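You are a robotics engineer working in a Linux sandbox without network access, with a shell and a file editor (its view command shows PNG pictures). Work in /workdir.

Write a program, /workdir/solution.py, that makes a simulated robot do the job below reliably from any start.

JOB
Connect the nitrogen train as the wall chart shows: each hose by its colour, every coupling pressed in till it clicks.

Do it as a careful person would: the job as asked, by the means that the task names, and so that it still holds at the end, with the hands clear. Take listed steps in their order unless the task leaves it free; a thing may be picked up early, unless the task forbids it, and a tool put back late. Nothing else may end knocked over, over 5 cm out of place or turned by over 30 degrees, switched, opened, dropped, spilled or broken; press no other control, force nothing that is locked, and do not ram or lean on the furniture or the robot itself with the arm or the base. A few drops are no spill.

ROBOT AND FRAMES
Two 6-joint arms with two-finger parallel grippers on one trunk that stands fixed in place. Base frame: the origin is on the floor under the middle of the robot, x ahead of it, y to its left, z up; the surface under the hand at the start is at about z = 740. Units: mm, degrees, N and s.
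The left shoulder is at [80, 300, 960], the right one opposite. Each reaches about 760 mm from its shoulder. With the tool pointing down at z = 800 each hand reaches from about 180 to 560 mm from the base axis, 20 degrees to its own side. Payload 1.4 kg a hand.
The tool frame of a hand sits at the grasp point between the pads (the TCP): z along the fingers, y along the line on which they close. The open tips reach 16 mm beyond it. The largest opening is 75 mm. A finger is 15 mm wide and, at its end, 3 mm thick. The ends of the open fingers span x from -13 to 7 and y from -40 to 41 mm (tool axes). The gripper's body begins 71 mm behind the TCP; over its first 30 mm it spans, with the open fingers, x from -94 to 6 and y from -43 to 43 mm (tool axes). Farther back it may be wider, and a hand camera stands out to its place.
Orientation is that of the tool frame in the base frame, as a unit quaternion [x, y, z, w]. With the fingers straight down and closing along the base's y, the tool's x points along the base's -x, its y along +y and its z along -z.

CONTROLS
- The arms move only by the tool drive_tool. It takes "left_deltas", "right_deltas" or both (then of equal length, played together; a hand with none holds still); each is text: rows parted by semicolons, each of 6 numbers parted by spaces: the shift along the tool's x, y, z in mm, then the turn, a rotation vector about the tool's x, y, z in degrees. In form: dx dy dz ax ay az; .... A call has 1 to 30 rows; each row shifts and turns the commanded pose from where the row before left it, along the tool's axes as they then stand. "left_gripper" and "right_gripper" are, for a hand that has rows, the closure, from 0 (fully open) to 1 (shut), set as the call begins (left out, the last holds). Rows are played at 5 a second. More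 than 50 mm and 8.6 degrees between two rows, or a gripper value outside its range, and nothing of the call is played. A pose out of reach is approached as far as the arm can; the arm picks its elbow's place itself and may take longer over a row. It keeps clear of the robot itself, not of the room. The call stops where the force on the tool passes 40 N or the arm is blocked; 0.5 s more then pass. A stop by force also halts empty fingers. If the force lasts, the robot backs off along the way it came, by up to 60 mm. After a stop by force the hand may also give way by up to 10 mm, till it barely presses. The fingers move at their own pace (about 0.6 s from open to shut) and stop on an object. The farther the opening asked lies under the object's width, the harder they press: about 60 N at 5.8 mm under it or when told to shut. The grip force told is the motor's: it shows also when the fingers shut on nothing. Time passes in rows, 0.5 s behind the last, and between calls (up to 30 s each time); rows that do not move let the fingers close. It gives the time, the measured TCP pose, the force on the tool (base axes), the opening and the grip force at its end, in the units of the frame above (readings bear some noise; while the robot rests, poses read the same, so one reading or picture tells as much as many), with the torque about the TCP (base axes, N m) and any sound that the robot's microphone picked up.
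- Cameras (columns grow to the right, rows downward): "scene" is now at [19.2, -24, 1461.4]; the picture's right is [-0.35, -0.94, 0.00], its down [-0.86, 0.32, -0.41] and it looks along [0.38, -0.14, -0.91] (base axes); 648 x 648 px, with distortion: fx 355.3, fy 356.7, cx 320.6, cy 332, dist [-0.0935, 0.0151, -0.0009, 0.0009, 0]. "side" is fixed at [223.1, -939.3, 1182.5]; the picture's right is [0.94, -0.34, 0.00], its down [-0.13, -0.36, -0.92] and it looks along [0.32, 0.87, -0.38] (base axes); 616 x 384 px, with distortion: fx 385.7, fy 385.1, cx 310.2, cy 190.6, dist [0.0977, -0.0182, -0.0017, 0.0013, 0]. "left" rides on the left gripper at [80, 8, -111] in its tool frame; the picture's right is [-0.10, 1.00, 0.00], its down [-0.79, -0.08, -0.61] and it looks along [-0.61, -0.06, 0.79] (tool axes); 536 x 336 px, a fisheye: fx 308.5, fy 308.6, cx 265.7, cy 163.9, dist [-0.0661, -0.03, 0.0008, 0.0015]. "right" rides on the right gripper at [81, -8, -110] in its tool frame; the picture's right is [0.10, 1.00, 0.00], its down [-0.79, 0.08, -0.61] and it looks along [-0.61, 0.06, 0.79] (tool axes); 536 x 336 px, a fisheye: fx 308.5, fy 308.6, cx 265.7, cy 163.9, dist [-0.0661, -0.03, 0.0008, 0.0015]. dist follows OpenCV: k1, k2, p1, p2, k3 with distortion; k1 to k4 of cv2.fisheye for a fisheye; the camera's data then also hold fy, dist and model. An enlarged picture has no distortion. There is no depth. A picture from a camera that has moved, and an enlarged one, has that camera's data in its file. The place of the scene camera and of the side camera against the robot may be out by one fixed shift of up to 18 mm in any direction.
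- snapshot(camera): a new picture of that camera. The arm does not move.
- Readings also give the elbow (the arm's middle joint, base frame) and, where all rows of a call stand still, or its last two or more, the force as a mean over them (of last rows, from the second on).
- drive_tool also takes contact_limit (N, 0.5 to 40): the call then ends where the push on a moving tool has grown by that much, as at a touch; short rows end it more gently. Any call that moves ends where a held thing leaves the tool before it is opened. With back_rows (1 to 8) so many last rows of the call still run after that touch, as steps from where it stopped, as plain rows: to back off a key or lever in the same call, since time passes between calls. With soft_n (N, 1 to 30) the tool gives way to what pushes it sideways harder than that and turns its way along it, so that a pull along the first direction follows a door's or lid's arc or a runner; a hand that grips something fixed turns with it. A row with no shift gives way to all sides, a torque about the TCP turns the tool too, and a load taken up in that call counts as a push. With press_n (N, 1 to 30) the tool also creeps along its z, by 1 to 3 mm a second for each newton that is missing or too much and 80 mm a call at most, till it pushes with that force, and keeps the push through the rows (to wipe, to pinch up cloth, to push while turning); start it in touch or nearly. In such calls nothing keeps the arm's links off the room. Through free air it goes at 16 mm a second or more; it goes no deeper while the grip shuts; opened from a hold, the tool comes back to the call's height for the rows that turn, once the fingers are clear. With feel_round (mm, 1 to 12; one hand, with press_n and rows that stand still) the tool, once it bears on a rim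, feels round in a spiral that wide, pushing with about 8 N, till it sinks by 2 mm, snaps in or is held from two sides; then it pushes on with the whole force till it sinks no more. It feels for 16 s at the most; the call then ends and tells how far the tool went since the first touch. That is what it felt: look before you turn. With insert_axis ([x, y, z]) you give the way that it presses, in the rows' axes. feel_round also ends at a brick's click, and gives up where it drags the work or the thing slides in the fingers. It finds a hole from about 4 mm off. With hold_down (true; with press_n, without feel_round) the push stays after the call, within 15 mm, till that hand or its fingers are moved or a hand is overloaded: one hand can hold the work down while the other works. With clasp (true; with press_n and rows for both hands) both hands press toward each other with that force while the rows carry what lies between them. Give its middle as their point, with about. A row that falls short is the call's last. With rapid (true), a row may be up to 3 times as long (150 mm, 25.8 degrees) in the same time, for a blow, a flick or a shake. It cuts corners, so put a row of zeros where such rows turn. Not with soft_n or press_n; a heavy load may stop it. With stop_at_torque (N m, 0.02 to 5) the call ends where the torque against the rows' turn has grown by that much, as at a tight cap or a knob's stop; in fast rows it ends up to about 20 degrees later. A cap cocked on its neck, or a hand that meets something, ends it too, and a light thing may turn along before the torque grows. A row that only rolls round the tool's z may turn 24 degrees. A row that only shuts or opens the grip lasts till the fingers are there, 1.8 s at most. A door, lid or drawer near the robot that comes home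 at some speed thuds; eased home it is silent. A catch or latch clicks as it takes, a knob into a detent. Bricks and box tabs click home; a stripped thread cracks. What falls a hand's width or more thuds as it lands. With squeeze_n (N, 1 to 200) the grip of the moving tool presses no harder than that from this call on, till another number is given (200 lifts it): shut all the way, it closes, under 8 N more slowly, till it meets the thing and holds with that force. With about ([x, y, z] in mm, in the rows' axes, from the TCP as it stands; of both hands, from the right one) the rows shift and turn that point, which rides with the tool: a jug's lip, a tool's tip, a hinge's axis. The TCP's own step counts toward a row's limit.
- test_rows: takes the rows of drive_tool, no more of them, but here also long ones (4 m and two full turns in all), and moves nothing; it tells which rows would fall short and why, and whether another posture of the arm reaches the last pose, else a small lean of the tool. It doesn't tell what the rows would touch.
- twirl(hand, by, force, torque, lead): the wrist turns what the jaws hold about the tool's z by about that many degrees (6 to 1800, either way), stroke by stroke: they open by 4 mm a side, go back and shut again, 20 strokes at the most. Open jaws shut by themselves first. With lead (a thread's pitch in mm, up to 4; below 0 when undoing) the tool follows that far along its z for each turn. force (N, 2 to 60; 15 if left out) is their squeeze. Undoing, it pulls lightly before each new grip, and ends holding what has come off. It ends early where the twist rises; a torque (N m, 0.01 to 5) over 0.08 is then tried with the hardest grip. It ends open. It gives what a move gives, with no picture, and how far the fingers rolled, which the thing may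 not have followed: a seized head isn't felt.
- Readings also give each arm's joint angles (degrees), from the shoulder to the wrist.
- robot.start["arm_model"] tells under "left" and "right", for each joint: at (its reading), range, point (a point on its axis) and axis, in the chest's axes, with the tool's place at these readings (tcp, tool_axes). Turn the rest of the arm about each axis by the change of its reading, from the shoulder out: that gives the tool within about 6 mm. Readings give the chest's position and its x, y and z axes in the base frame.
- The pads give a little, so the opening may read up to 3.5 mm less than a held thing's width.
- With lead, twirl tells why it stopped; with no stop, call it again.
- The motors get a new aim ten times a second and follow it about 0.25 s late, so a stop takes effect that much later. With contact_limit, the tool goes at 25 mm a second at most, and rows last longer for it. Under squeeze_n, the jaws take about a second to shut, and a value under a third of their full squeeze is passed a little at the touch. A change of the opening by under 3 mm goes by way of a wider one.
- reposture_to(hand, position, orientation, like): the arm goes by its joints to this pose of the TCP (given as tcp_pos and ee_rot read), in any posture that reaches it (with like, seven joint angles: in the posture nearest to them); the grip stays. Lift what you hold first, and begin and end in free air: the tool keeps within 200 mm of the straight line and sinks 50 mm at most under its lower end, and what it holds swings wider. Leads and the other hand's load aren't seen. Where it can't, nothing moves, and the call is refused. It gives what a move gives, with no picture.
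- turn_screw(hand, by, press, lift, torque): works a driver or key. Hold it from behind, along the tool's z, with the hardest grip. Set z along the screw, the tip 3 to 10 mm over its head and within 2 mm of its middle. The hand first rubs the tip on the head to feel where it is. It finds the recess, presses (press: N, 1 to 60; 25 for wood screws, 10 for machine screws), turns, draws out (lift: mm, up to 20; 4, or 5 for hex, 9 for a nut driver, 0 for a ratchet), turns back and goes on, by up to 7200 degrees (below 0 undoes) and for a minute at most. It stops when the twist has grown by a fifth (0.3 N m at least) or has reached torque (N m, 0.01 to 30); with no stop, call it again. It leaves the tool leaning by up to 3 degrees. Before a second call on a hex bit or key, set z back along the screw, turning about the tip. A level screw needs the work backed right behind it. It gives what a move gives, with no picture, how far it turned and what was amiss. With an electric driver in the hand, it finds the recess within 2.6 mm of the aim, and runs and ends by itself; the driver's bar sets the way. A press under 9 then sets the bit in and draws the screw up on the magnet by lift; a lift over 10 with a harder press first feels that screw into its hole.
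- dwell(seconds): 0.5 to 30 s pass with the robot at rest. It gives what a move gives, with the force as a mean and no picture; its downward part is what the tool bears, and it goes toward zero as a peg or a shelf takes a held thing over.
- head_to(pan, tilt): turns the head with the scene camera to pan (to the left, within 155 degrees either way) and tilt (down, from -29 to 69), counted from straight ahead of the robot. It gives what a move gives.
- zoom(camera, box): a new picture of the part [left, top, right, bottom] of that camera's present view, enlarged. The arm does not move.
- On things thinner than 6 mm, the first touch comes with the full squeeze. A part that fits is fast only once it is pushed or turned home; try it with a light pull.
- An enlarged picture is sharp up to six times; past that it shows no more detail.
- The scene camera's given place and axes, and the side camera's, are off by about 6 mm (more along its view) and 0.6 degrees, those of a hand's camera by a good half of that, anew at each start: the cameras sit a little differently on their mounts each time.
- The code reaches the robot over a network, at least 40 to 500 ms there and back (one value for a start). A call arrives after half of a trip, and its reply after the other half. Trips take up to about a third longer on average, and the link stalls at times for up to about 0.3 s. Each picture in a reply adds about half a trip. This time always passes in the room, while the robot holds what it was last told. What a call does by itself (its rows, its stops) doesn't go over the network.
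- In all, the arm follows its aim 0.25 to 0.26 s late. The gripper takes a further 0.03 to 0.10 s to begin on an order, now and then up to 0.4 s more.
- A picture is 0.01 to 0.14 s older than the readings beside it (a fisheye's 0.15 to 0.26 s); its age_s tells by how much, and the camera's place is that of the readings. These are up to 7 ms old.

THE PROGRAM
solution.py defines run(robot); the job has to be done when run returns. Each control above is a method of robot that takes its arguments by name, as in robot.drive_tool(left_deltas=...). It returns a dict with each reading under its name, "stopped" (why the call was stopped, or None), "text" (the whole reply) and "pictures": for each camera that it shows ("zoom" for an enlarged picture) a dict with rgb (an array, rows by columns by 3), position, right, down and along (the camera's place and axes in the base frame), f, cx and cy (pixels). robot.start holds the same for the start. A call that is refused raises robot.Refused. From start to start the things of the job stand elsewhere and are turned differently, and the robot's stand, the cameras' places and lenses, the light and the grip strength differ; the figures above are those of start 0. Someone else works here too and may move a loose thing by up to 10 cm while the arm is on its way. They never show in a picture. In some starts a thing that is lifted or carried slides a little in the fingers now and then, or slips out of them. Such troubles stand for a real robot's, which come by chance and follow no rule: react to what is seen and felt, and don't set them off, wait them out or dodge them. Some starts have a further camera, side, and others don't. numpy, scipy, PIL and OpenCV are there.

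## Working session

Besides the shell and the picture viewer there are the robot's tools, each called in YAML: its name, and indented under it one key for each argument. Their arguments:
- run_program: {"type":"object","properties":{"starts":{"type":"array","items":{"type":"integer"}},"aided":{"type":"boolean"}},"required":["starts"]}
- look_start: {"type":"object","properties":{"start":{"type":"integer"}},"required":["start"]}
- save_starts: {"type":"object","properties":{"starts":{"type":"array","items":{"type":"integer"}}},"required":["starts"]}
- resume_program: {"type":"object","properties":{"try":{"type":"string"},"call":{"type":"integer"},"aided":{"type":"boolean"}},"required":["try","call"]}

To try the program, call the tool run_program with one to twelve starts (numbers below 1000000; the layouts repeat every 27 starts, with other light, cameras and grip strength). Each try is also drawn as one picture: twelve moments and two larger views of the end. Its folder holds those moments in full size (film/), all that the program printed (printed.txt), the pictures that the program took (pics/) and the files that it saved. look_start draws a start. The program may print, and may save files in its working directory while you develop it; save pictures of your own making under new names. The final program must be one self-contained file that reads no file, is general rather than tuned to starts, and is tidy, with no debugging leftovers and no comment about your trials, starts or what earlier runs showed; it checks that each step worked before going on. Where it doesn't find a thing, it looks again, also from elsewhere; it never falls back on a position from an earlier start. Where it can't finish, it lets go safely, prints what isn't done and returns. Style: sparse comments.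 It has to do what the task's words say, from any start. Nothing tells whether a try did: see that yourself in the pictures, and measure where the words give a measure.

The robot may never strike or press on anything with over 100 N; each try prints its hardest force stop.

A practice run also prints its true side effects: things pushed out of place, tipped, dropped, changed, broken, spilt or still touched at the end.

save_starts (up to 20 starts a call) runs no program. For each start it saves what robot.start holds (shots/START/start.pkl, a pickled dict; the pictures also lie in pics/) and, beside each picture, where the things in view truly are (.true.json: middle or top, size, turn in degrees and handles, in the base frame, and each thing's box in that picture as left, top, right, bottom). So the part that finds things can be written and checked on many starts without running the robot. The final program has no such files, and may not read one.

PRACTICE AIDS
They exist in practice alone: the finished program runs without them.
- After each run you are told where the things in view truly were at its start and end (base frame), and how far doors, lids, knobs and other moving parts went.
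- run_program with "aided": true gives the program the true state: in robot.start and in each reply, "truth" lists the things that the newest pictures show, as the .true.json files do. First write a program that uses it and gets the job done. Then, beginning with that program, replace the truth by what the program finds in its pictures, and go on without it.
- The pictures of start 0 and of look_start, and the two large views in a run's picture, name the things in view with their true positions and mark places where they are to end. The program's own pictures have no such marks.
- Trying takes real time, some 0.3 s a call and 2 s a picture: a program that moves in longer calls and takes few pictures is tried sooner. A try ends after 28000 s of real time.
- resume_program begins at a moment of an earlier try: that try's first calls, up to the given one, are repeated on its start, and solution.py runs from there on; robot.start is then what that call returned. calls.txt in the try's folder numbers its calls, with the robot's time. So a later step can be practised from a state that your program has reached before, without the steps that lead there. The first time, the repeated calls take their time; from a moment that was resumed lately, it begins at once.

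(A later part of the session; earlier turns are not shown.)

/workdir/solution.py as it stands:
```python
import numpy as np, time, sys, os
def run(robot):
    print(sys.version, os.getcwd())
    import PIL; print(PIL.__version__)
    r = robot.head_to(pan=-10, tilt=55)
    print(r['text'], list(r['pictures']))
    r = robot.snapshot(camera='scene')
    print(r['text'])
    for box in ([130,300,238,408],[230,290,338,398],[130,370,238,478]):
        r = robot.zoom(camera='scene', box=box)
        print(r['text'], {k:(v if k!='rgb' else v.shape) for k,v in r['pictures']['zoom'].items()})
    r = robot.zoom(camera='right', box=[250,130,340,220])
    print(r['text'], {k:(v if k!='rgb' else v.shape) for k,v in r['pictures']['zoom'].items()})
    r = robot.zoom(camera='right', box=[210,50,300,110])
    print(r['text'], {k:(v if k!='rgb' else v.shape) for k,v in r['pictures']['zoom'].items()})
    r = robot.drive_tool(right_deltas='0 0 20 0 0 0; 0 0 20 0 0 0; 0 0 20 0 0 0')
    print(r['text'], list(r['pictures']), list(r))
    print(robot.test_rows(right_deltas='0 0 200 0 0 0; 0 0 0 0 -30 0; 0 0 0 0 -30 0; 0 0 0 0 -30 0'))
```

run_program:
  starts: [0]
  aided: true

```text
start 0: the program ran to its end; ended at 4 s after 9 calls; force stops 0; side effects: none; picture: runs/003_start0/film.png
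truly, at the start (base frame, mm): blue hose middle [230.0, 51.0, 743.0]; blue coupling middle [332.0, 77.0, 747.0], turned -90.0 degrees; blue coupling middle [332.0, 27.0, 747.0], turned -89.0 degrees; red hose middle [329.0, 166.0, 743.0]; red coupling middle [434.0, 165.0, 747.0], turned -105.0 degrees; red coupling middle [421.0, 116.0, 747.0], turned -105.0 degrees; yellow hose middle [261.0, -318.0, 743.0]; yellow coupling middle [346.0, -256.0, 747.0], turned -68.0 degrees; yellow coupling middle [364.0, -303.0, 747.0], turned -68.0 degrees; green hose middle [301.0, -46.0, 743.0]; green coupling middle [404.0, -68.0, 747.0], turned -116.0 degrees; green coupling middle [381.0, -113.0, 747.0], turned -116.0 degrees; black hose middle [287.0, -476.0, 743.0]; black coupling middle [366.0, -407.0, 747.0], turned -63.0 degrees; black coupling middle [389.0, -452.0, 747.0], turned -62.0 degrees
truly, at the end (base frame, mm): blue hose middle [230.0, 51.0, 743.0]; blue coupling middle [332.0, 77.0, 747.0], turned -90.0 degrees; blue coupling middle [332.0, 27.0, 747.0], turned -89.0 degrees; red hose middle [329.0, 166.0, 743.0]; red coupling middle [434.0, 165.0, 747.0], turned -105.0 degrees; red coupling middle [421.0, 116.0, 747.0], turned -105.0 degrees; yellow hose middle [261.0, -318.0, 743.0]; yellow coupling middle [346.0, -256.0, 747.0], turned -68.0 degrees; yellow coupling middle [364.0, -303.0, 747.0], turned -68.0 degrees; green hose middle [301.0, -46.0, 743.0]; green coupling middle [404.0, -68.0, 747.0], turned -116.0 degrees; green coupling middle [381.0, -113.0, 747.0], turned -116.0 degrees; black hose middle [287.0, -476.0, 743.0]; black coupling middle [366.0, -407.0, 747.0], turned -63.0 degrees; black coupling middle [389.0, -452.0, 747.0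], turned -62.0 degrees
w 2: the arm would meet the robot's body; short by 1.0 mm and 17.0 degrees; no clear posture reaches the last pose from here)", 'truth': [{'name': 'blue hose', 'centre': [230.0, 51.0, 743.0], 'corners': [[308.0, 77.0, 747.0], [185.0, 90.0, 743.0], [186.0, 12.0, 743.0], [309.0, 27.0, 747.0]], 'top_z': 747.0}, {'name': 'blue coupling', 'centre': [332.0, 77.0, 747.0], 'size': [17.0, 15.0, 49.0], 'yaw': -90.0, 'tilt': 91, 'foot_top_z': [740.0, 755.0]}, {'name': 'blue coupling', 'centre': [332.0, 27.0, 747.0], 'size': [17.0, 15.0, 49.0], 'yaw': -89.0, 'tilt': 91, 'foot_top_z': [740.0, 755.0]}, {'name': 'red hose', 'centre': [329.0, 166.0, 743.0], 'corners': [[295.0, 215.0, 743.0], [276.0, 140.0, 743.0], [398.0, 122.0, 747.0], [411.0, 171.0, 747.0]], 'top_z': 747.0}, {'name': 'red coupling', 'centre': [434.0, 165.0, 747.0], 'size': [17.0, 15.0, 49.0], 'yaw': -105.0, 'tilt': 91, 'foot_top_z': [740.0, 755.0]}, {'name': 'red coupling', 'centre': [421.0, 116.0, 747.0], 'size': [17.0, 15.0, 49.0], 'yaw': -105.0, 'tilt': 91, 'foot_top_z': [740.0, 755.0]}, {'name': 'yellow hose', 'centre': [261.0, -318.0, 743.0], 'corners': [[324.0, -265.0, 747.0], [205.0, -299.0, 743.0], [234.0, -371.0, 743.0], [343.0, -312.0, 747.0]], 'top_z': 747.0}, {'name': 'yellow coupling', 'centre': [346.0, -256.0, 747.0], 'size': [17.0, 15.0, 49.0], 'yaw': -68.0, 'tilt': 91, 'foot_top_z': [740.0, 755.0]}, {'name': 'yellow coupling', 'centre': [364.0, -303.0, 747.0], 'size': [17.0, 15.0, 49.0], 'yaw': -68.0, 'tilt': 91, 'foot_top_z': [740.0, 755.0]}, {'name': 'green hose', 'centre': [301.0, -46.0, 743.0], 'corners': [[278.0, 9.0, 743.0], [244.0, -60.0, 743.0], [360.0, -103.0, 747.0], [383.0, -58.0, 747.0]], 'top_z': 747.0}, {'name': 'green coupling', 'centre': [404.0, -68.0, 747.0], 'size':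 [17.0, 15.0, 49.0], 'yaw': -116.0, 'tilt': 91, 'foot_top_z': [740.0, 755.0]}, {'name': 'green coupling', 'centre': [381.0, -113.0, 747.0], 'size': [17.0, 15.0, 49.0], 'yaw': -116.0, 'tilt': 91, 'foot_top_z': [740.0, 755.0]}, {'name': 'black hose', 'centre': [287.0, -476.0, 743.0], 'corners': [[345.0, -418.0, 747.0], [229.0, -463.0, 743.0], [265.0, -531.0, 743.0], [368.0, -462.0, 747.0]], 'top_z': 747.0}, {'name': 'black coupling', 'centre': [366.0, -407.0, 747.0], 'size': [17.0, 15.0, 49.0], 'yaw': -63.0, 'tilt': 91, 'foot_top_z': [740.0, 755.0]}, {'name': 'black coupling', 'centre': [389.0, -452.0, 747.0], 'size': [17.0, 15.0, 49.0], 'yaw': -62.0, 'tilt': 91, 'foot_top_z': [740.0, 755.0]}], 'pictures': {}}
```

```bash
cd /workdir; ls -R runs/003_start0 | head -50; cut -c1-900 runs/003_start0/printed.txt | grep -v -E "^(left_|chest|right_(force|wrist|gripper|elbow))" | head -80; cat runs/003_start0/calls.txt
```

```text
runs/003_start0:
calls.txt
film
film.png
pics
printed.txt
solution.py

runs/003_start0/film:
00_0s.png
01_0s.png
02_0s.png
03_1s.png
04_1s.png
05_1s.png
06_1s.png
07_1s.png
08_1s.png
09_4s.png
10_4s.png
11_4s.png

runs/003_start0/pics:
000_left.json
000_left.png
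000_right.json
000_right.png
000_scene.json
000_scene.png
000_side.json
000_side.png
002_scene.json
002_scene.png
003_zoom.json
003_zoom.png
004_zoom.json
004_zoom.png
005_zoom.json
005_zoom.png
006_zoom.json
006_zoom.png
007_zoom.json
007_zoom.png
3.13.15 (main, Aug  5 2026, 12:25:43) [GCC 15.3.0] /workdir/runs/003_start0
12.3.0
time: 1.2
right_tcp_pos: [279.5, -280.6, 1033.8]
right_ee_rot: [-0.001, 1.0, 0.006, 0.009]
right_joint angles: [3.9, -1.6, 0.0, 93.7, 86.8, 89.4, 3.8]
head pan, tilt: [-10.0, 54.9] []
taken
5.68 times; it has an f, cx and cy of its own {'position': array([  38.6,  -14.8, 1476.2]), 'right': array([-0.1727, -0.985 ,  0.    ]), 'down': array([-0.8061,  0.1414, -0.5747]), 'along': array([ 0.566 , -0.0993, -0.8184]), 'f': 2018.1, 'cx': 1119.9, 'cy': 194.1, 'age_s': 0.045, 'rgb': (648, 648, 3)}
5.95 times; it has an f, cx and cy of its own {'position': array([  38.6,  -14.8, 1476.2]), 'right': array([-0.1727, -0.985 ,  0.    ]), 'down': array([-0.8061,  0.1414, -0.5747]), 'along': array([ 0.566 , -0.0993, -0.8184]), 'f': 2112.3, 'cx': 544.3, 'cy': 251.6, 'age_s': 0.038, 'rgb': (648, 648, 3)}
5.56 times; it has an f, cx and cy of its own {'position': array([  38.6,  -14.8, 1476.2]), 'right': array([-0.1727, -0.985 ,  0.    ]), 'down': array([-0.8061,  0.1414, -0.5747]), 'along': array([ 0.566 , -0.0993, -0.8184]), 'f': 1975.7, 'cx': 1110.5, 'cy': -206.0, 'age_s': 0.03, 'rgb': (648, 648, 3)}
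5.75 times; it has an f, cx and cy of its own {'position': array([ 196.3, -289.7, 1142.7]), 'right': array([-0.1   ,  0.9949,  0.0094]), 'down': array([0.7755, 0.0721, 0.6273]), 'along': array([ 0.6234,  0.0701, -0.7787]), 'f': 1775.0, 'cx': 91.7, 'cy': 200.7, 'age_s': 0.234, 'rgb': (536, 536, 3)}
5.56 times; it has an f, cx and cy of its own {'position': array([ 196.3, -289.7, 1142.7]), 'right': array([-0.1   ,  0.9949,  0.0094]), 'down': array([0.7755, 0.0721, 0.6273]), 'along': array([ 0.6234,  0.0701, -0.7787]), 'f': 1715.1, 'cx': 333.0, 'cy': 759.7, 'age_s': 0.226, 'rgb': (536, 536, 3)}
time: 4.1
right_tcp_pos: [280.4, -281.3, 974.4]
right_ee_rot: [0.0, 1.0, 0.005, 0.004]
right_joint angles: [3.7, -2.0, 0.0, 107.7, 73.7, 89.4, 3.7]
right joints allow a turn about the tool's z of: [120.0, -130.0]
head pan, tilt: [-9.9, 54.9] [] ['stopped', 'text', 'time', 'left_tcp_pos', 'left_ee_rot', 'left_force', 'left_wrist_torque', 'left_gripper_width', 'left_gripper_force', 'left_joint angles', 'left_elbow', 'right_tcp_pos', 'right_ee_rot', 'right_force', 'right_wrist_torque', 'right_gripper_width', 'right_gripper_force', 'right_joint angles', 'right_elbow', "right joints allow a turn about the tool's z of", 'chest position', 'chest axes', 'head pan, tilt', 'truth', 'pictures']
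{'stopped': None, 'text': "right hand would fall short: row 2, 3, 4 (row 2: the arm would meet the robot's body; short by 1.0 mm and 17.0 degrees; no clear posture reaches the last pose from here)", 'right hand would fall short': "row 2, 3, 4 (row 2: the arm would meet the robot's body; short by 1.0 mm and 17.0 degrees; no clear posture reaches the last pose from here)", 'truth': [{'name': 'blue hose', 'centre': [230.0, 51.0, 743.0], 'corners': [[308.0, 77.0, 747.0], [185.0, 90.0, 743.0], [186.0, 12.0, 743.0], [309.0, 27.0, 747.0]], 'top_z': 747.0}, {'name': 'blue coupling', 'centre': [332.0, 77.0, 747.0], 'size': [17.0, 15.0, 49.0], 'yaw': -90.0, 'tilt': 91, 'foot_top_z': [740.0, 755.0]}, {'name': 'blue coupling', 'centre': [332.0, 27.0, 747.0], 'size': [17.0, 15.0, 49.0], 'yaw': -89.0, 'tilt': 91, 'foot_top_z': [740.0, 755.0]}, {'name': 'red hose', 'centre': [329.0, 166.0, 743.0], 'cor
1 1.2 s head_to
2 1.4 s snapshot
3 1.7 s zoom
4 1.9 s zoom
5 2.2 s zoom
6 2.5 s zoom
7 2.7 s zoom
8 4.1 s drive_tool
9 4.2 s test_rows
```

```bash
cd /workdir; cat > mont.py <<'EOF'
import sys, cv2, numpy as np
def mont(files, out, cols=3, size=None):
    ims=[cv2.imread(f) if isinstance(f,str) else f for f in files]
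    if size: ims=[cv2.resize(i,(size,int(i.shape[0]*size/i.shape[1])),interpolation=cv2.INTER_AREA if size<i.shape[1] else cv2.INTER_CUBIC) for i in ims]
    h=max(i.shape[0] for i in ims); w=max(i.shape[1] for i in ims)
    rows=(len(ims)+cols-1)//cols
    M=np.zeros((rows*h,cols*w,3),np.uint8)
    for k,i in enumerate(ims):
        M[k//cols*h:k//cols*h+i.shape[0],k%cols*w:k%cols*w+i.shape[1]]=i
        if isinstance(files[k],str): cv2.putText(M,files[k].split('/')[-1][:-4],(k%cols*w+3,k//cols*h+14),0,0.45,(0,255,255),1)
    cv2.imwrite(out,M)
if __name__=='__main__':
    mont(sys.argv[4:],sys.argv[1],int(sys.argv[2]),int(sys.argv[3]) or None)
EOF
python3 mont.py v/a.png 3 0 runs/003_start0/pics/00[2-7]*.png
```

```text
(no output)
```

View /workdir/v/a.png

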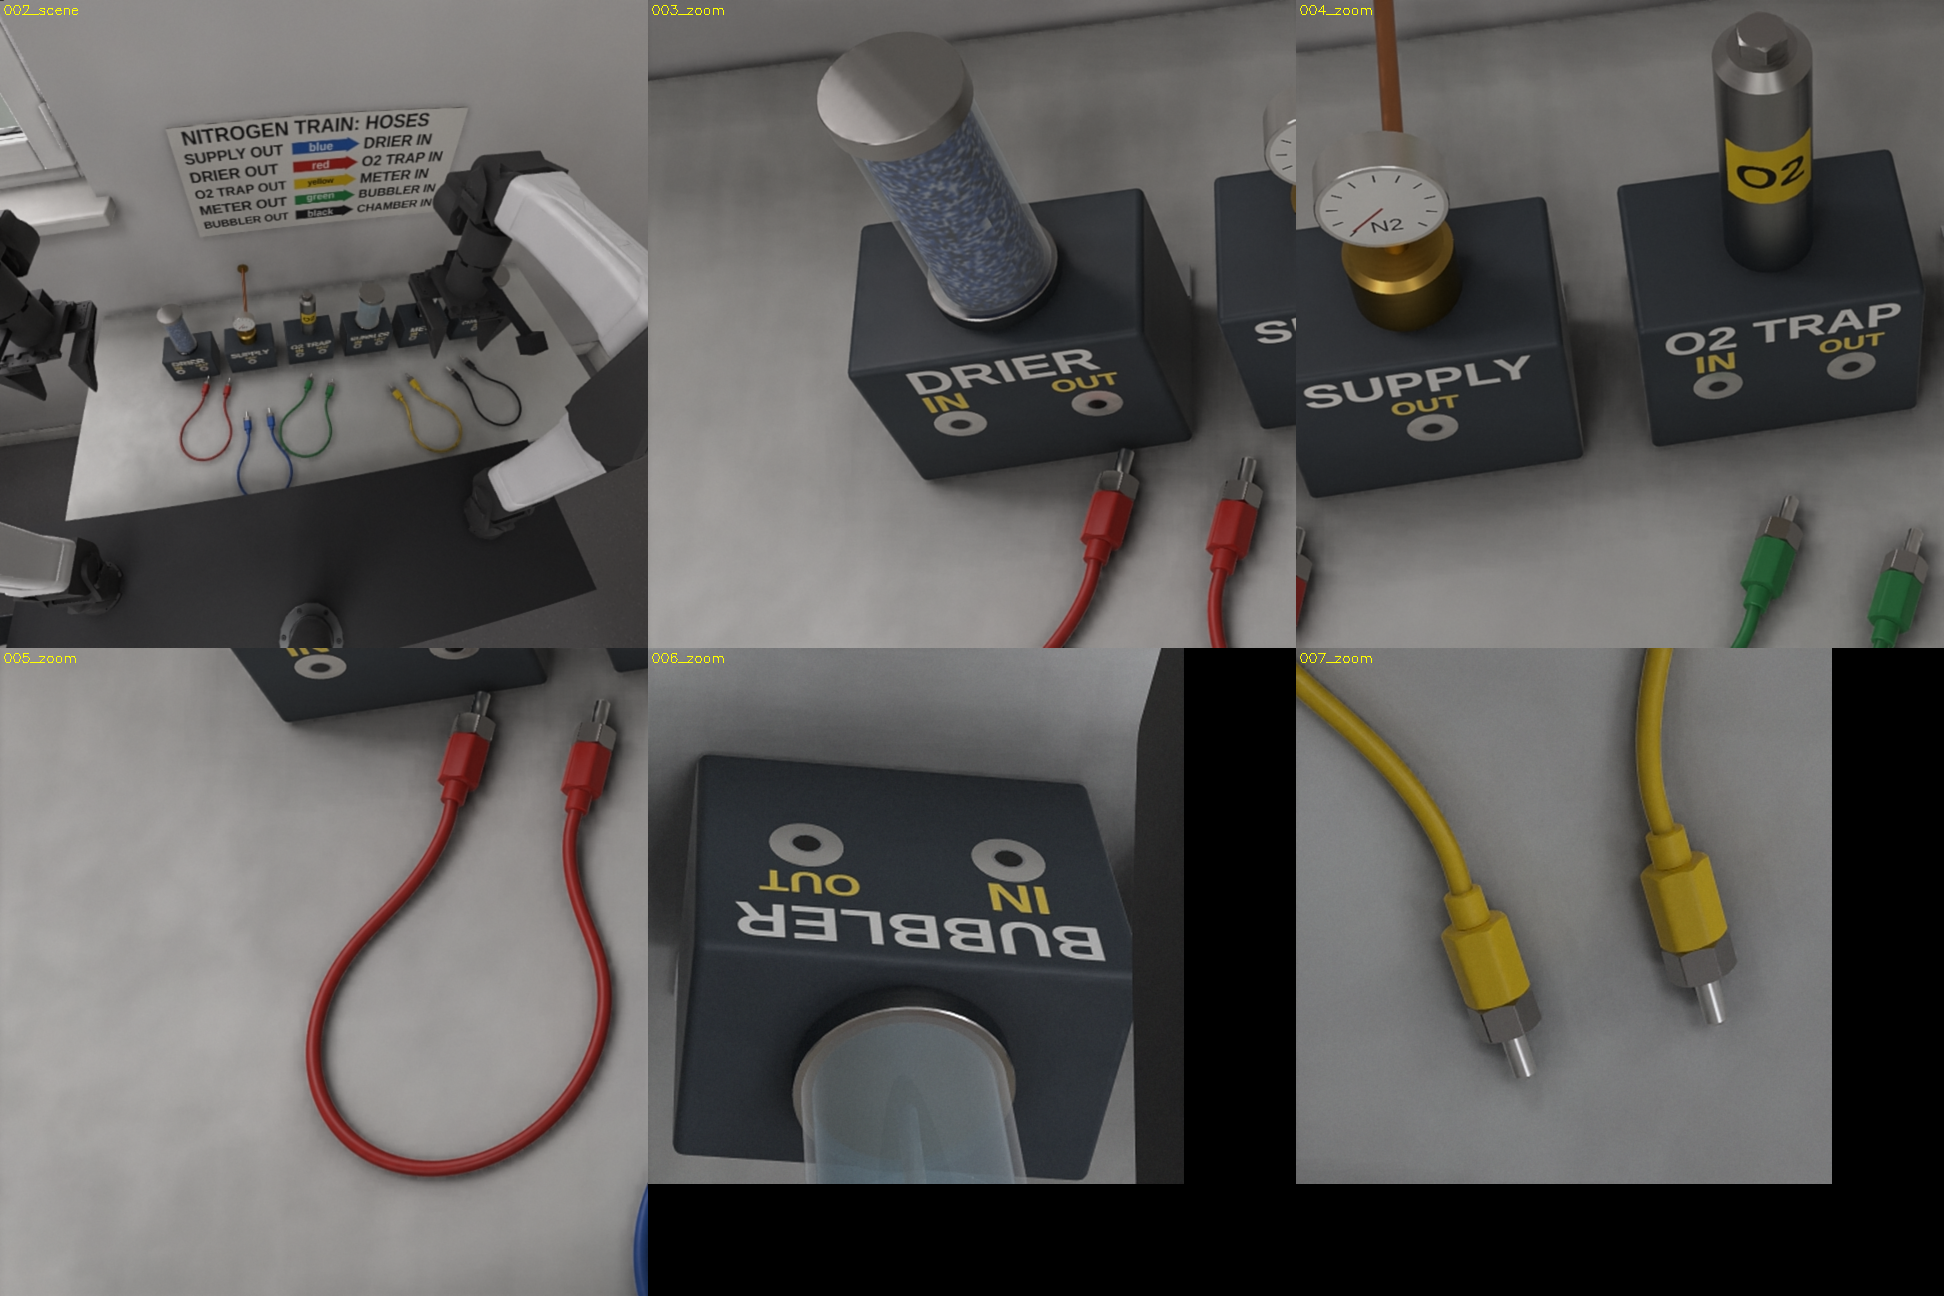

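```bash
cd /workdir; cat > m1.py <<'EOF'
import json, numpy as np, pickle
np.set_printoptions(precision=1,suppress=True)
def cam(f):
    c=json.load(open(f)); c['R']=np.array([c['right'],c['down'],c['along']]).T; c['p']=np.array(c['position']); return c
def ray(c,u,v): return c['R']@np.array([(u-c['cx'])/c['f'],(v-c['cy'])/c['f'],1])
def hit(c,u,v,p0,n):
    d=ray(c,u,v); return c['p']+d*((p0-c['p'])@n)/(d@n)
Z=np.array([0,0,1.]); T=np.array([0,0,740.])
c=cam('runs/003_start0/pics/003_zoom.json')
a=hit(c,277,480,T,Z); b=hit(c,544,439,T,Z); print(a,b,np.linalg.norm(a-b))
u=(b-a)/np.linalg.norm(b-a); n=np.cross(u,Z)
for nm,p in dict(tl=(201,376),tr=(494,334),IN=(312,424),OUT=(450,403),ringl=(286,428),ringr=(338,420),holel=(302,425),holer=(322,423)).items(): print(nm,hit(c,*p,a,n))
top=hit(c,201,376,a,n)
print('back',hit(c,214,228,top,Z),hit(c,494,188,top,Z))
print('col base',hit(c,345,275,top,Z))
cb=hit(c,345,275,top,Z); print('col top',hit(c,247,88,cb,n),hit(c,170,98,cb,n),hit(c,324,78,cb,n))
print('red couplings',hit(c,465,500,T+7.5*Z,Z),hit(c,590,510,T+7.5*Z,Z))
c=cam('runs/003_start0/pics/004_zoom.json')
a=hit(c,358,447,T,Z); b=hit(c,620,408,T,Z); print(a,b,np.linalg.norm(a-b))
u=(b-a)/np.linalg.norm(b-a); n=np.cross(u,Z)
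for nm,p in dict(IN=(422,386),OUT=(555,366),S=(136,428)).items(): print(nm,hit(c,*p,a,n))
for s in range(27):
    t={}
    for cn in ('scene','left','right','side'):
        try:
            for x in json.load(open(f'shots/{s}/pics/000_{cn}.true.json'))['things']:
                if 'coupling' in x['name']: t[(x['name'][:3],)+tuple(x['centre'])]=(x['yaw'],x['tilt'])
        except FileNotFoundError: pass
    print(s,' '.join(f'{k[0]}({k[1]:.0f},{k[2]:.0f},{k[3]-740:.0f};{v[0]+90:.0f},{v[1]-90})' for k,v in sorted(t.items())))
EOF
python3 m1.py
```

```text
[467.3 256.9 740. ] [467.5 150.1 740. ] 106.83282670814285
tl [467.3 256.5 824. ]
tr [467.5 149.6 823.1]
IN [467.3 230.7 778.7]
OUT [467.5 177.7 778.8]
ringl [467.3 240.6 778.7]
ringr [467.4 220.8 778.8]
holel [467.3 234.4 779.1]
holer [467.3 227.  778.3]
back [534.8 257.1 824. ] [535.3 149.5 824. ]
col base [503.6 205.8 824. ]
col top [503.6 202.6 939.6] [503.6 227.7 939.8] [503.7 177.3 939.4]
red couplings [440.9 179.8 747.5] [427.8 130.8 747.5]
[466.6 -14.2 740. ] [ 466.3 -120.9  740. ] 106.69776842926663
IN [466.5 -41.9 779. ]
OUT [466.3 -94.1 779.4]
S [466.8  68.  778.9]
0 bla(366,-407,7;27,1) bla(389,-452,7;28,1) blu(332,27,7;1,1) blu(332,77,7;0,1) gre(381,-113,7;-26,1) gre(404,-68,7;-26,1) red(421,116,7;-15,1) red(434,165,7;-15,1) yel(346,-256,7;22,1) yel(364,-303,7;22,1)
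1 bla(436,-394,7;-9,0) bla(452,-347,7;-8,1) blu(427,89,7;23,0) blu(457,52,8;24,-4) gre(412,-75,7;-39,0) gre(463,-26,7;-27,1) red(457,264,7;26,1) red(479,220,7;27,1) yel(418,-262,7;-9,0) yel(419,-212,7;-8,0)
2 bla(334,-280,7;16,0) bla(348,-328,7;16,1) blu(396,156,7;32,1) blu(428,121,8;33,-4) gre(349,-47,7;-63,0) gre(447,36,7;-25,1) red(399,257,7;-11,1) red(408,306,7;-11,1) yel(461,-90,7;8,1) yel(468,-140,7;8,1)
3 bla(367,-432,7;-8,0) bla(373,-382,7;-8,1) blu(381,69,7;-30,1) blu(405,113,7;-30,1) gre(441,-50,7;-16,1) gre(455,-1,7;-16,1) red(477,118,7;-9,1) red(485,167,7;-9,1) yel(366,-244,7;3,0) yel(369,-294,7;3,1)
4 bla(383,-289,7;1,1) bla(384,-339,7;1,1) blu(333,218,7;29,0) blu(370,166,7;21,0) gre(300,29,7;-39,0) gre(334,57,8;-41,-4) red(384,368,7;21,1) red(402,321,7;21,1) yel(417,-185,7;-24,1) yel(437,-139,7;-24,1)
5 bla(518,-327,7;-7,1) bla(524,-278,7;-7,1) blu(483,76,7;14,1) blu(495,27,7;14,1) gre(454,-65,7;32,0) gre(481,-107,7;32,1) red(433,183,7;-39,1) red(465,222,7;-39,1) yel(505,-224,7;-35,1) yel(534,-183,7;-35,0)
6 bla(363,-260,7;-37,1) bla(393,-220,7;-37,0) blu(425,221,7;21,1) blu(443,174,7;21,1) gre(338,72,7;-31,1) gre(364,115,7;-31,0) red(399,389,7;26,1) red(420,344,7;26,1) yel(339,-111,8;12,-2) yel(339,-62,7;13,0)
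7 bla(308,-330,7;-24,0) bla(334,-283,7;-24,1) blu(325,136,7;37,1) blu(355,96,7;37,1) gre(379,22,7;30,1) gre(405,-21,7;30,1) red(356,260,7;-28,1) red(380,304,7;-28,1) yel(306,-173,7;22,0) yel(343,-206,8;23,-2)
8 bla(420,-365,7;-19,0) bla(437,-318,7;-20,0) blu(366,129,8;51,-3) blu(402,114,7;14,1) gre(402,15,8;52,2) gre(442,-36,7;48,1) red(346,197,7;-26,1) red(368,242,7;-26,1) yel(324,-225,7;-13,1) yel(341,-193,7;-22,1)
9 bla(322,-379,7;17,1) bla(337,-426,7;17,1) blu(370,116,7;11,1) blu(379,67,7;11,1) gre(351,-97,7;-11,1) gre(361,-48,7;-11,1) red(389,206,7;-30,1) red(414,249,7;-30,1) yel(389,-238,7;7,1) yel(394,-287,7;7,1)
10 bla(411,-442,7;7,1) bla(416,-492,7;7,1) blu(403,71,7;33,1) blu(431,29,7;33,1) gre(382,-150,7;24,1) gre(403,-196,7;24,1) red(368,200,7;3,1) red(371,150,7;3,1) yel(304,-313,7;-35,1) yel(333,-272,7;-35,1)
11 bla(491,-463,7;-17,1) bla(506,-415,7;-17,1) blu(464,31,7;4,1) blu(468,-19,7;4,1) gre(520,-106,7;7,1) gre(526,-155,7;7,1) red(524,296,7;13,1) red(535,247,7;13,1) yel(437,-257,7;6,1) yel(443,-307,7;6,1)
12 bla(359,-278,7;-24,0) bla(380,-233,7;-24,1) blu(372,233,7;2,1) blu(374,183,7;2,1) gre(331,-30,7;-3,0) gre(334,20,7;-3,1) red(407,293,7;-4,1) red(410,343,7;-4,1) yel(400,-133,7;31,0) yel(426,-176,7;31,0)
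13 bla(465,-290,7;-3,0) bla(473,-241,7;-5,0) blu(458,117,7;14,1) blu(470,69,7;14,1) gre(400,-11,7;29,1) gre(424,-55,7;30,0) red(431,237,7;15,1) red(444,189,7;15,1) yel(378,-129,8;5,-2) yel(389,-172,7;8,1)
14 bla(395,-339,7;30,1) bla(419,-383,7;30,1) blu(348,41,7;-44,1) blu(376,87,8;-44,-1) gre(429,-14,7;13,1) gre(440,-63,7;13,1) red(339,253,7;28,0) red(363,209,7;28,1) yel(323,-196,7;-10,1) yel(332,-146,7;-10,1)
15 bla(385,-384,7;28,1) bla(408,-429,7;28,1) blu(414,75,7;-15,0) blu(438,115,7;-16,0) gre(458,-75,7;-32,1) gre(484,-33,7;-32,1) red(429,205,7;-21,1) red(441,254,7;-21,0) yel(423,-216,7;40,1) yel(455,-254,7;40,1)
16 bla(405,-429,7;8,1) bla(411,-479,7;8,1) blu(403,-74,7;-27,1) blu(426,-30,7;-27,1) gre(398,-129,7;28,1) gre(422,-174,7;28,1) red(354,151,7;-32,1) red(381,193,7;-32,1) yel(375,-319,7;3,1) yel(377,-369,7;3,1)
17 bla(322,-305,7;27,0) bla(344,-349,7;27,1) blu(432,36,7;-1,1) blu(433,86,7;-1,1) gre(356,-37,7;46,0) gre(368,-67,7;56,1) red(449,254,7;-2,1) red(451,304,7;-2,1) yel(435,-144,8;-7,-1) yel(441,-170,7;3,0)
18 bla(398,-204,7;18,1) bla(425,-244,7;17,0) blu(335,209,7;29,1) blu(345,164,8;30,-1) gre(353,75,7;6,1) gre(373,32,7;7,0) red(426,223,7;-6,1) red(432,273,7;-6,1) yel(390,-99,7;23,1) yel(394,-138,8;27,-2)
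19 bla(336,-350,7;-5,0) bla(349,-290,14;-2,3) blu(386,98,7;0,1) blu(391,78,7;11,1) gre(380,-68,7;-7,1) gre(386,-18,7;-7,1) red(425,237,7;7,0) red(432,188,7;12,0) yel(420,-251,7;7,0) yel(422,-205,7;5,1)
20 bla(420,-369,7;13,1) bla(431,-418,7;13,1) blu(491,-20,7;-13,1) blu(501,29,7;-13,1) gre(496,-90,7;31,0) gre(512,-126,8;34,0) red(493,252,7;31,1) red(519,209,7;31,1) yel(455,-296,7;-22,0) yel(456,-254,7;-26,1)
21 bla(391,-376,7;-14,1) bla(404,-327,7;-14,1) blu(391,118,7;13,1) blu(402,69,7;13,1) gre(381,-3,7;12,1) gre(394,-50,7;13,0) red(349,212,7;-20,1) red(366,259,7;-20,1) yel(388,-241,7;-33,0) yel(407,-231,7;-47,1)
22 bla(393,-288,7;-35,0) bla(430,-220,8;-22,-3) blu(416,187,7;15,0) blu(429,138,7;15,1) gre(473,-50,8;3,-2) gre(482,-4,7;3,0) red(450,288,7;30,1) red(475,245,7;30,1) yel(450,-166,7;-9,1) yel(452,-114,7;-7,1)
23 bla(350,-272,7;15,1) bla(364,-320,7;15,1) blu(411,110,7;16,1) blu(425,62,7;17,1) gre(392,-58,7;15,0) gre(417,-109,8;13,-4) red(431,268,7;4,1) red(434,219,7;4,1) yel(397,-205,7;-24,1) yel(420,-155,7;-21,1)
24 bla(352,-336,8;6,-4) bla(372,-388,7;7,1) blu(364,100,7;12,1) blu(374,51,7;12,1) gre(381,-65,7;32,1) gre(408,-107,7;33,1) red(381,154,7;-11,1) red(390,203,7;-11,1) yel(399,-299,7;9,0) yel(413,-240,7;11,1)
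25 bla(368,-330,7;-12,1) bla(378,-281,7;-12,1) blu(455,28,7;-16,0) blu(480,61,8;-22,-2) gre(449,-22,7;26,1) gre(471,-67,7;26,1) red(446,195,7;29,0) red(470,151,7;29,1) yel(400,-187,7;38,1) yel(431,-227,7;38,1)
26 bla(429,-289,7;-6,1) bla(435,-240,7;-7,1) blu(376,141,7;10,1) blu(384,92,7;10,1) gre(363,0,7;35,0) gre(408,-43,7;32,1) red(329,210,7;-10,1) red(337,260,7;-10,1) yel(376,-163,7;-29,0) yel(406,-129,8;-32,-4)
```

```bash
cd /workdir; mkdir -p dev; cat > dev/base.py <<'EOF'
import numpy as np, cv2, pickle
from scipy.spatial.transform import Rotation as Rot
np.set_printoptions(precision=1,suppress=True,linewidth=200)
def pose(R,p):
    T=np.eye(4); T[:3,:3]=R; T[:3,3]=p; return T
def tool_R(yaw,tilt):
    return Rot.from_euler('z',yaw,degrees=True).as_matrix()@Rot.from_euler('y',180-tilt,degrees=True).as_matrix()
class Bot:
    def __init__(s,robot):
        s.r=robot; s.last=robot.start; s.log=[]; s.n=0
    def call(s,name,**k):
        r=getattr(s.r,name)(**k); s.n+=1
        s.log.append((name,k,{a:b for a,b in r.items() if a!='pictures'}))
        if 'left_tcp_pos' in r: s.last=r
        return r
    def T(s,h):
        return pose(Rot.from_quat(s.last[h+'_ee_rot']).as_matrix(),s.last[h+'_tcp_pos'])
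    def rows(s,T0,T1,step=30,turn=6):
        d=np.linalg.norm(T1[:3,3]-T0[:3,3]); rv=Rot.from_matrix(T0[:3,:3].T@T1[:3,:3]).as_rotvec()
        n=int(max(1,np.ceil(d/step),np.ceil(np.degrees(np.linalg.norm(rv))/turn)))
        out=[]; R=T0[:3,:3]
        for i in range(n):
            out.append(np.r_[R.T@(T1[:3,3]-T0[:3,3])/n,np.degrees(rv)/n]); R=R@Rot.from_rotvec(rv/n).as_matrix()
        return out
    def drive(s,h,rows,grip=None,**k):
        for i in range(0,len(rows),30):
            a={h+'_deltas':'; '.join(' '.join(f'{x:.3f}' for x in r) for r in rows[i:i+30])}
            if grip is not None: a[h+'_gripper']=grip
            r=s.call('drive_tool',**a,**k)
            if r['stopped']: print('STOP',r['stopped']); break
        return r
    def move(s,h,T1,step=30,grip=None,**k):
        r=s.drive(h,s.rows(s.T(h),T1,step),grip,**k)
        E=s.T(h); print(s.n,h,'at',E[:3,3],'err',E[:3,3]-T1[:3,3],np.degrees(Rot.from_matrix(E[:3,:3]@T1[:3,:3].T).as_rotvec()),'F',r[h+'_force'],'w',r[h+'_gripper_width'],extra(r))
        return r
    def save(s): pickle.dump(s.log,open('log.pkl','wb'))
def extra(r):
    return {k:v for k,v in r.items() if not k.startswith(('left_','right_','chest','head','text','truth','pictures','left j','right j')) and v is not None}
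def coup(r,col):
    return [(t['centre'],t['yaw'],t['tilt']) for t in r['truth'] if t['name']==col+' coupling']
EOF
cat > dev/e1.py <<'EOF'
def run(robot):
    b=Bot(robot); h='left'
    b.call('head_to',pan=0,tilt=60)
    for i in range(3):
        r=b.drive(h,[np.zeros(6)]); print(b.T(h)[:3,3])
    b.move(h,pose(tool_R(0,0),[400,100,950]))
    R=tool_R(-15,20); c=np.array([421,116,747.]); ax=tool_R(-15,90)[:,2]
    g=c-ax*2-R[:,2]*7
    b.move(h,pose(R,g-R[:,2]*0+[0,0,60]),grip=0.55)
    b.move(h,pose(R,g-R[:,2]*0+[0,0,60]))
    r=b.call('snapshot',camera=h); print(coup(r,'red'))
    b.call('snapshot',camera='scene')
    b.call('zoom',camera=h,box=[168,20,368,220])
    b.move(h,pose(R,g+[0,0,20]))
    b.move(h,pose(R,g+[0,0,20]))
    b.call('zoom',camera=h,box=[168,20,368,220])
    r=b.move(h,pose(R,g-[0,0,15]),contact_limit=5,step=3); print(r['text'])
    b.call('zoom',camera=h,box=[168,20,368,220])
    b.call('zoom',camera='side',box=[190,130,310,230])
    b.save()
EOF
cat dev/base.py dev/e1.py > solution.py
```

```text
(no output)
```

run_program:
  starts: [0]
  aided: true

```text
start 0: the program ran to its end; ended at 14 s after 16 calls; force stops 0; side effects: none; picture: runs/004_start0/film.png
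truly, at the start (base frame, mm): blue hose middle [230.0, 51.0, 743.0]; blue coupling middle [332.0, 77.0, 747.0], turned -90.0 degrees; blue coupling middle [332.0, 27.0, 747.0], turned -89.0 degrees; red hose middle [329.0, 166.0, 743.0]; red coupling middle [434.0, 165.0, 747.0], turned -105.0 degrees; red coupling middle [421.0, 116.0, 747.0], turned -105.0 degrees; yellow hose middle [261.0, -318.0, 743.0]; yellow coupling middle [346.0, -256.0, 747.0], turned -68.0 degrees; yellow coupling middle [364.0, -303.0, 747.0], turned -68.0 degrees; green hose middle [301.0, -46.0, 743.0]; green coupling middle [404.0, -68.0, 747.0], turned -116.0 degrees; green coupling middle [381.0, -113.0, 747.0], turned -116.0 degrees; black hose middle [287.0, -476.0, 743.0]; black coupling middle [366.0, -407.0, 747.0], turned -63.0 degrees; black coupling middle [389.0, -452.0, 747.0], turned -62.0 degrees
truly, at the end (base frame, mm): blue hose middle [230.0, 51.0, 743.0]; blue coupling middle [332.0, 77.0, 747.0], turned -90.0 degrees; blue coupling middle [332.0, 27.0, 747.0], turned -89.0 degrees; red hose middle [329.0, 166.0, 743.0]; red coupling middle [434.0, 165.0, 747.0], turned -105.0 degrees; red coupling middle [421.0, 116.0, 747.0], turned -105.0 degrees; yellow hose middle [261.0, -318.0, 743.0]; yellow coupling middle [346.0, -256.0, 747.0], turned -68.0 degrees; yellow coupling middle [364.0, -303.0, 747.0], turned -68.0 degrees; green hose middle [301.0, -46.0, 743.0]; green coupling middle [404.0, -68.0, 747.0], turned -116.0 degrees; green coupling middle [381.0, -113.0, 747.0], turned -116.0 degrees; black hose middle [287.0, -476.0, 743.0]; black coupling middle [366.0, -407.0, 747.0], turned -63.0 degrees; black coupling middle [389.0, -452.0, 747.0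], turned -62.0 degrees
[ 306.7  297.5 1032.7]
[ 306.7  297.5 1032.7]
[ 306.7  297.5 1032.7]
5 left at [398.7  99.  953.5] err [-1.3 -1.   3.5] [-0.7 -0.3 -0. ] F [-5.1, 3.8, -2.8] w 75.0 {'time': 6.2}
6 left at [416.  116.9 807.9] err [-0.8 -0.2 -5.7] [0.4 0.9 0.1] F [4.4, -2.5, -0.3] w 33.3 {'time': 7.9}
7 left at [416.3 118.7 811.2] err [-0.5  1.6 -2.4] [ 0.3  0.6 -0.2] F [2.7, -1.1, -1.0] w 33.3 {'time': 8.8}
[([434.0, 165.0, 747.0], -105.0, 91), ([421.0, 116.0, 747.0], -105.0, 91)]
11 left at [421.3 116.6 784.9] err [ 4.5 -0.5 11.3] [-0.6 -1.4 -0.1] F [-0.2, -0.6, 1.5] w 33.3 {'time': 10.7}
12 left at [417.7 117.7 776.3] err [0.9 0.6 2.7] [-0.  -0.6  0.1] F [-3.2, 0.2, 4.2] w 33.2 {'time': 11.6}
STOP stopped in row 4 (left hand): the force on the tool changed by as much as was asked; the commanded pose now lies on the row's line, as far along as the tool got
14 left at [416.8 117.5 776.4] err [ 0.   0.4 37.8] [ 0.  -0.4 -0. ] F [-0.4, 1.2, 0.9] w 33.3 {'stopped': "stopped in row 4 (left hand): the force on the tool changed by as much as was asked; the commanded pose now lies on the row's line, as far along as the tool got", 'time': 13.4, 'stopped in row 4 (left hand)': "the force on the tool changed by as much as was asked; the commanded pose now lies on the row's line, as far along as the tool got"}
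time: 13.4
left_tcp_pos: [416.8, 117.5, 776.4]
left_ee_rot: [0.129, 0.976, -0.022, 0.176]
left_force: [-0.4, 1.2, 0.9]
left_wrist_torque: [0.04, 0.01, -0.04]
left_gripper_width: 33.3
left_gripper_force: 0.1
left_joint angles: [27.7, 33.7, 0.0, 110.2, 16.3, 94.6, 11.8]
left_elbow: [206.9, 223.1, 1179.8]
right_tcp_pos: [279.5, -280.6, 1033.8]
right_ee_rot: [-0.001, 1.0, 0.006, 0.009]
right_force: [0.9, 0.3, 0.0]
right_wrist_torque: [-0.05, 0.02, -0.01]
right_gripper_width: 75.0
right_gripper_force: 0.0
right_joint angles: [3.9, -1.6, 0.0, 93.7, 86.8, 89.4, 3.8]
right_elbow: [72.8, -299.1, 1224.1]
left joints allow a turn about the tool's z of: [130.0, -110.0]
chest position: [0.1, 0.0, 960.1]
chest axes: [[1.0, 0.0, 0.0], [0.0, 1.0, 0.0], [0.0, 0.0, 1.0]]
head pan, tilt: [0.0, 59.9]
stopped in row 4 (left hand): the force on the tool changed by as much as was asked; the commanded pose now lies on the row's line, as far along as the tool got
```

```bash
cd /workdir; ls runs/004_start0/pics/*.png; python3 mont.py v/a.png 3 0 runs/004_start0/pics/00[1-9]*.png runs/004_start0/pics/01*.png
```

```text
runs/004_start0/pics/000_left.png
runs/004_start0/pics/000_right.png
runs/004_start0/pics/000_scene.png
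runs/004_start0/pics/000_side.png
runs/004_start0/pics/009_left.png
runs/004_start0/pics/010_scene.png
runs/004_start0/pics/011_zoom.png
runs/004_start0/pics/014_zoom.png
runs/004_start0/pics/016_zoom.png
runs/004_start0/pics/017_zoom.png
```

View /workdir/v/a.png

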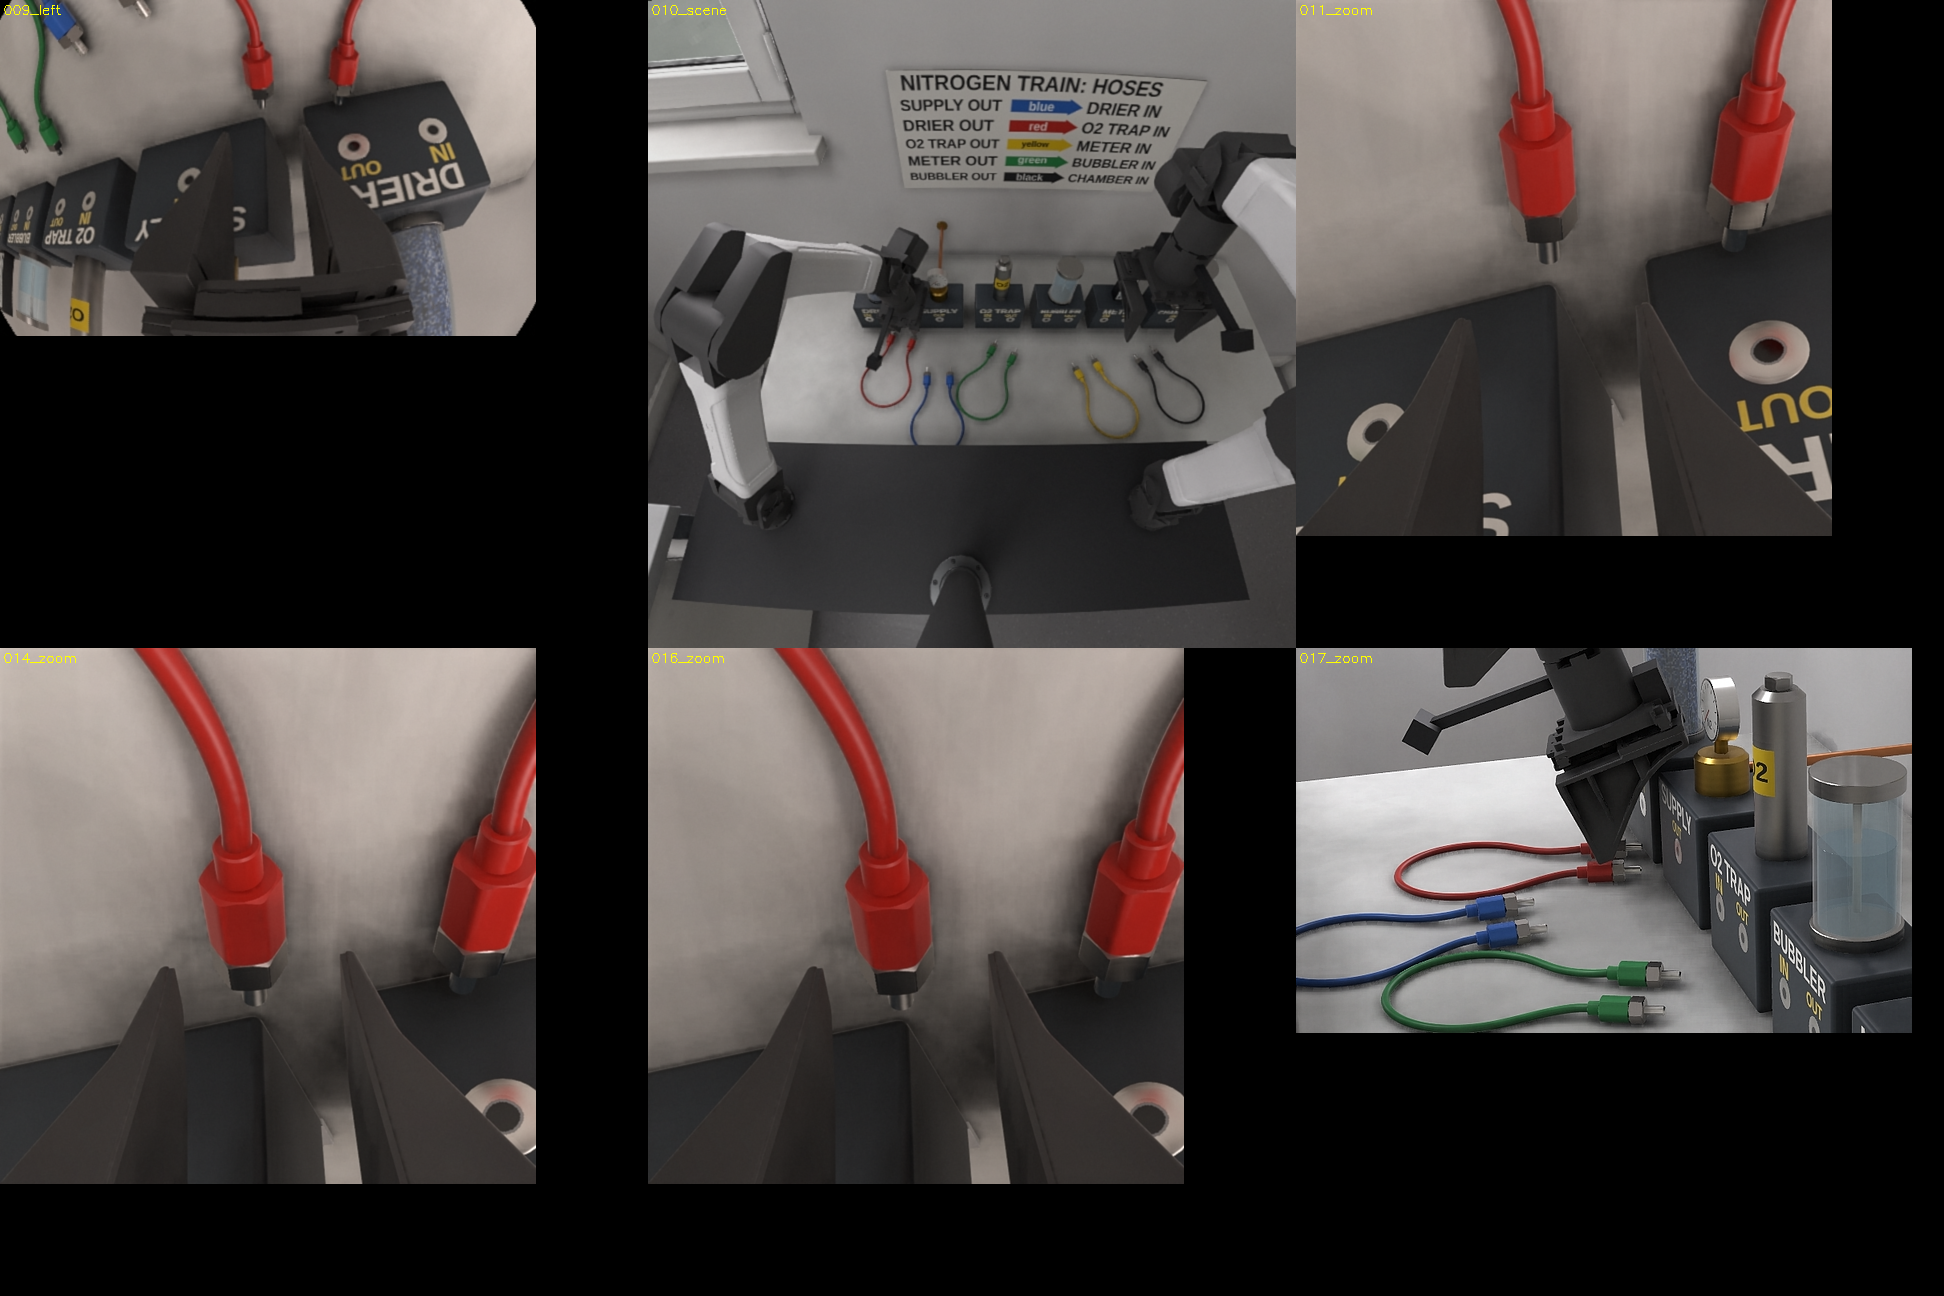

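```bash
cd /workdir; cat > dev/e2.py <<'EOF'
def run(robot):
    b=Bot(robot); h='right'
    b.call('head_to',pan=-20,tilt=55)
    # reach table
    for hh,ys in (('left',[300,150,0,-100]),):
      for y in ys:
        for tilt in (0,20,30,40,45,50):
            line=[]
            for x in range(240,481,20):
                T0=b.T(hh); Tm=pose(tool_R(0,tilt),[460,y,900]); Tn=pose(tool_R(0,tilt),[460,y,752]); T1=pose(tool_R(0,tilt),[x,y,752])
                rows=b.rows(T0,Tm,200,30)+b.rows(Tm,Tn,200,30)+b.rows(Tn,T1,60,30)
                r=robot.test_rows(**{hh+'_deltas':'; '.join(' '.join(f'{x:.3f}' for x in r) for r in rows)})
                t=r['text']; line.append('.' if 'short' not in t else ('B' if 'body' in t else 'x'))
                if line[-1]=='x' and x==400: print(t)
            print(hh,y,tilt,''.join(line))
    b.move(h,pose(tool_R(0,40),[380,-400,950]),grip=0.8)
    b.move(h,pose(tool_R(0,40),[400,-400,830]))
    r=b.call('snapshot',camera='side')
    b.call('zoom',camera='side',box=[130,120,420,330])
    b.call('zoom',camera='side',box=[280,130,450,330])
    b.call('snapshot',camera='scene')
    b.call('snapshot',camera=h)
    b.save()
EOF
cat dev/base.py dev/e2.py > solution.py
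```

```text
(no output)
```

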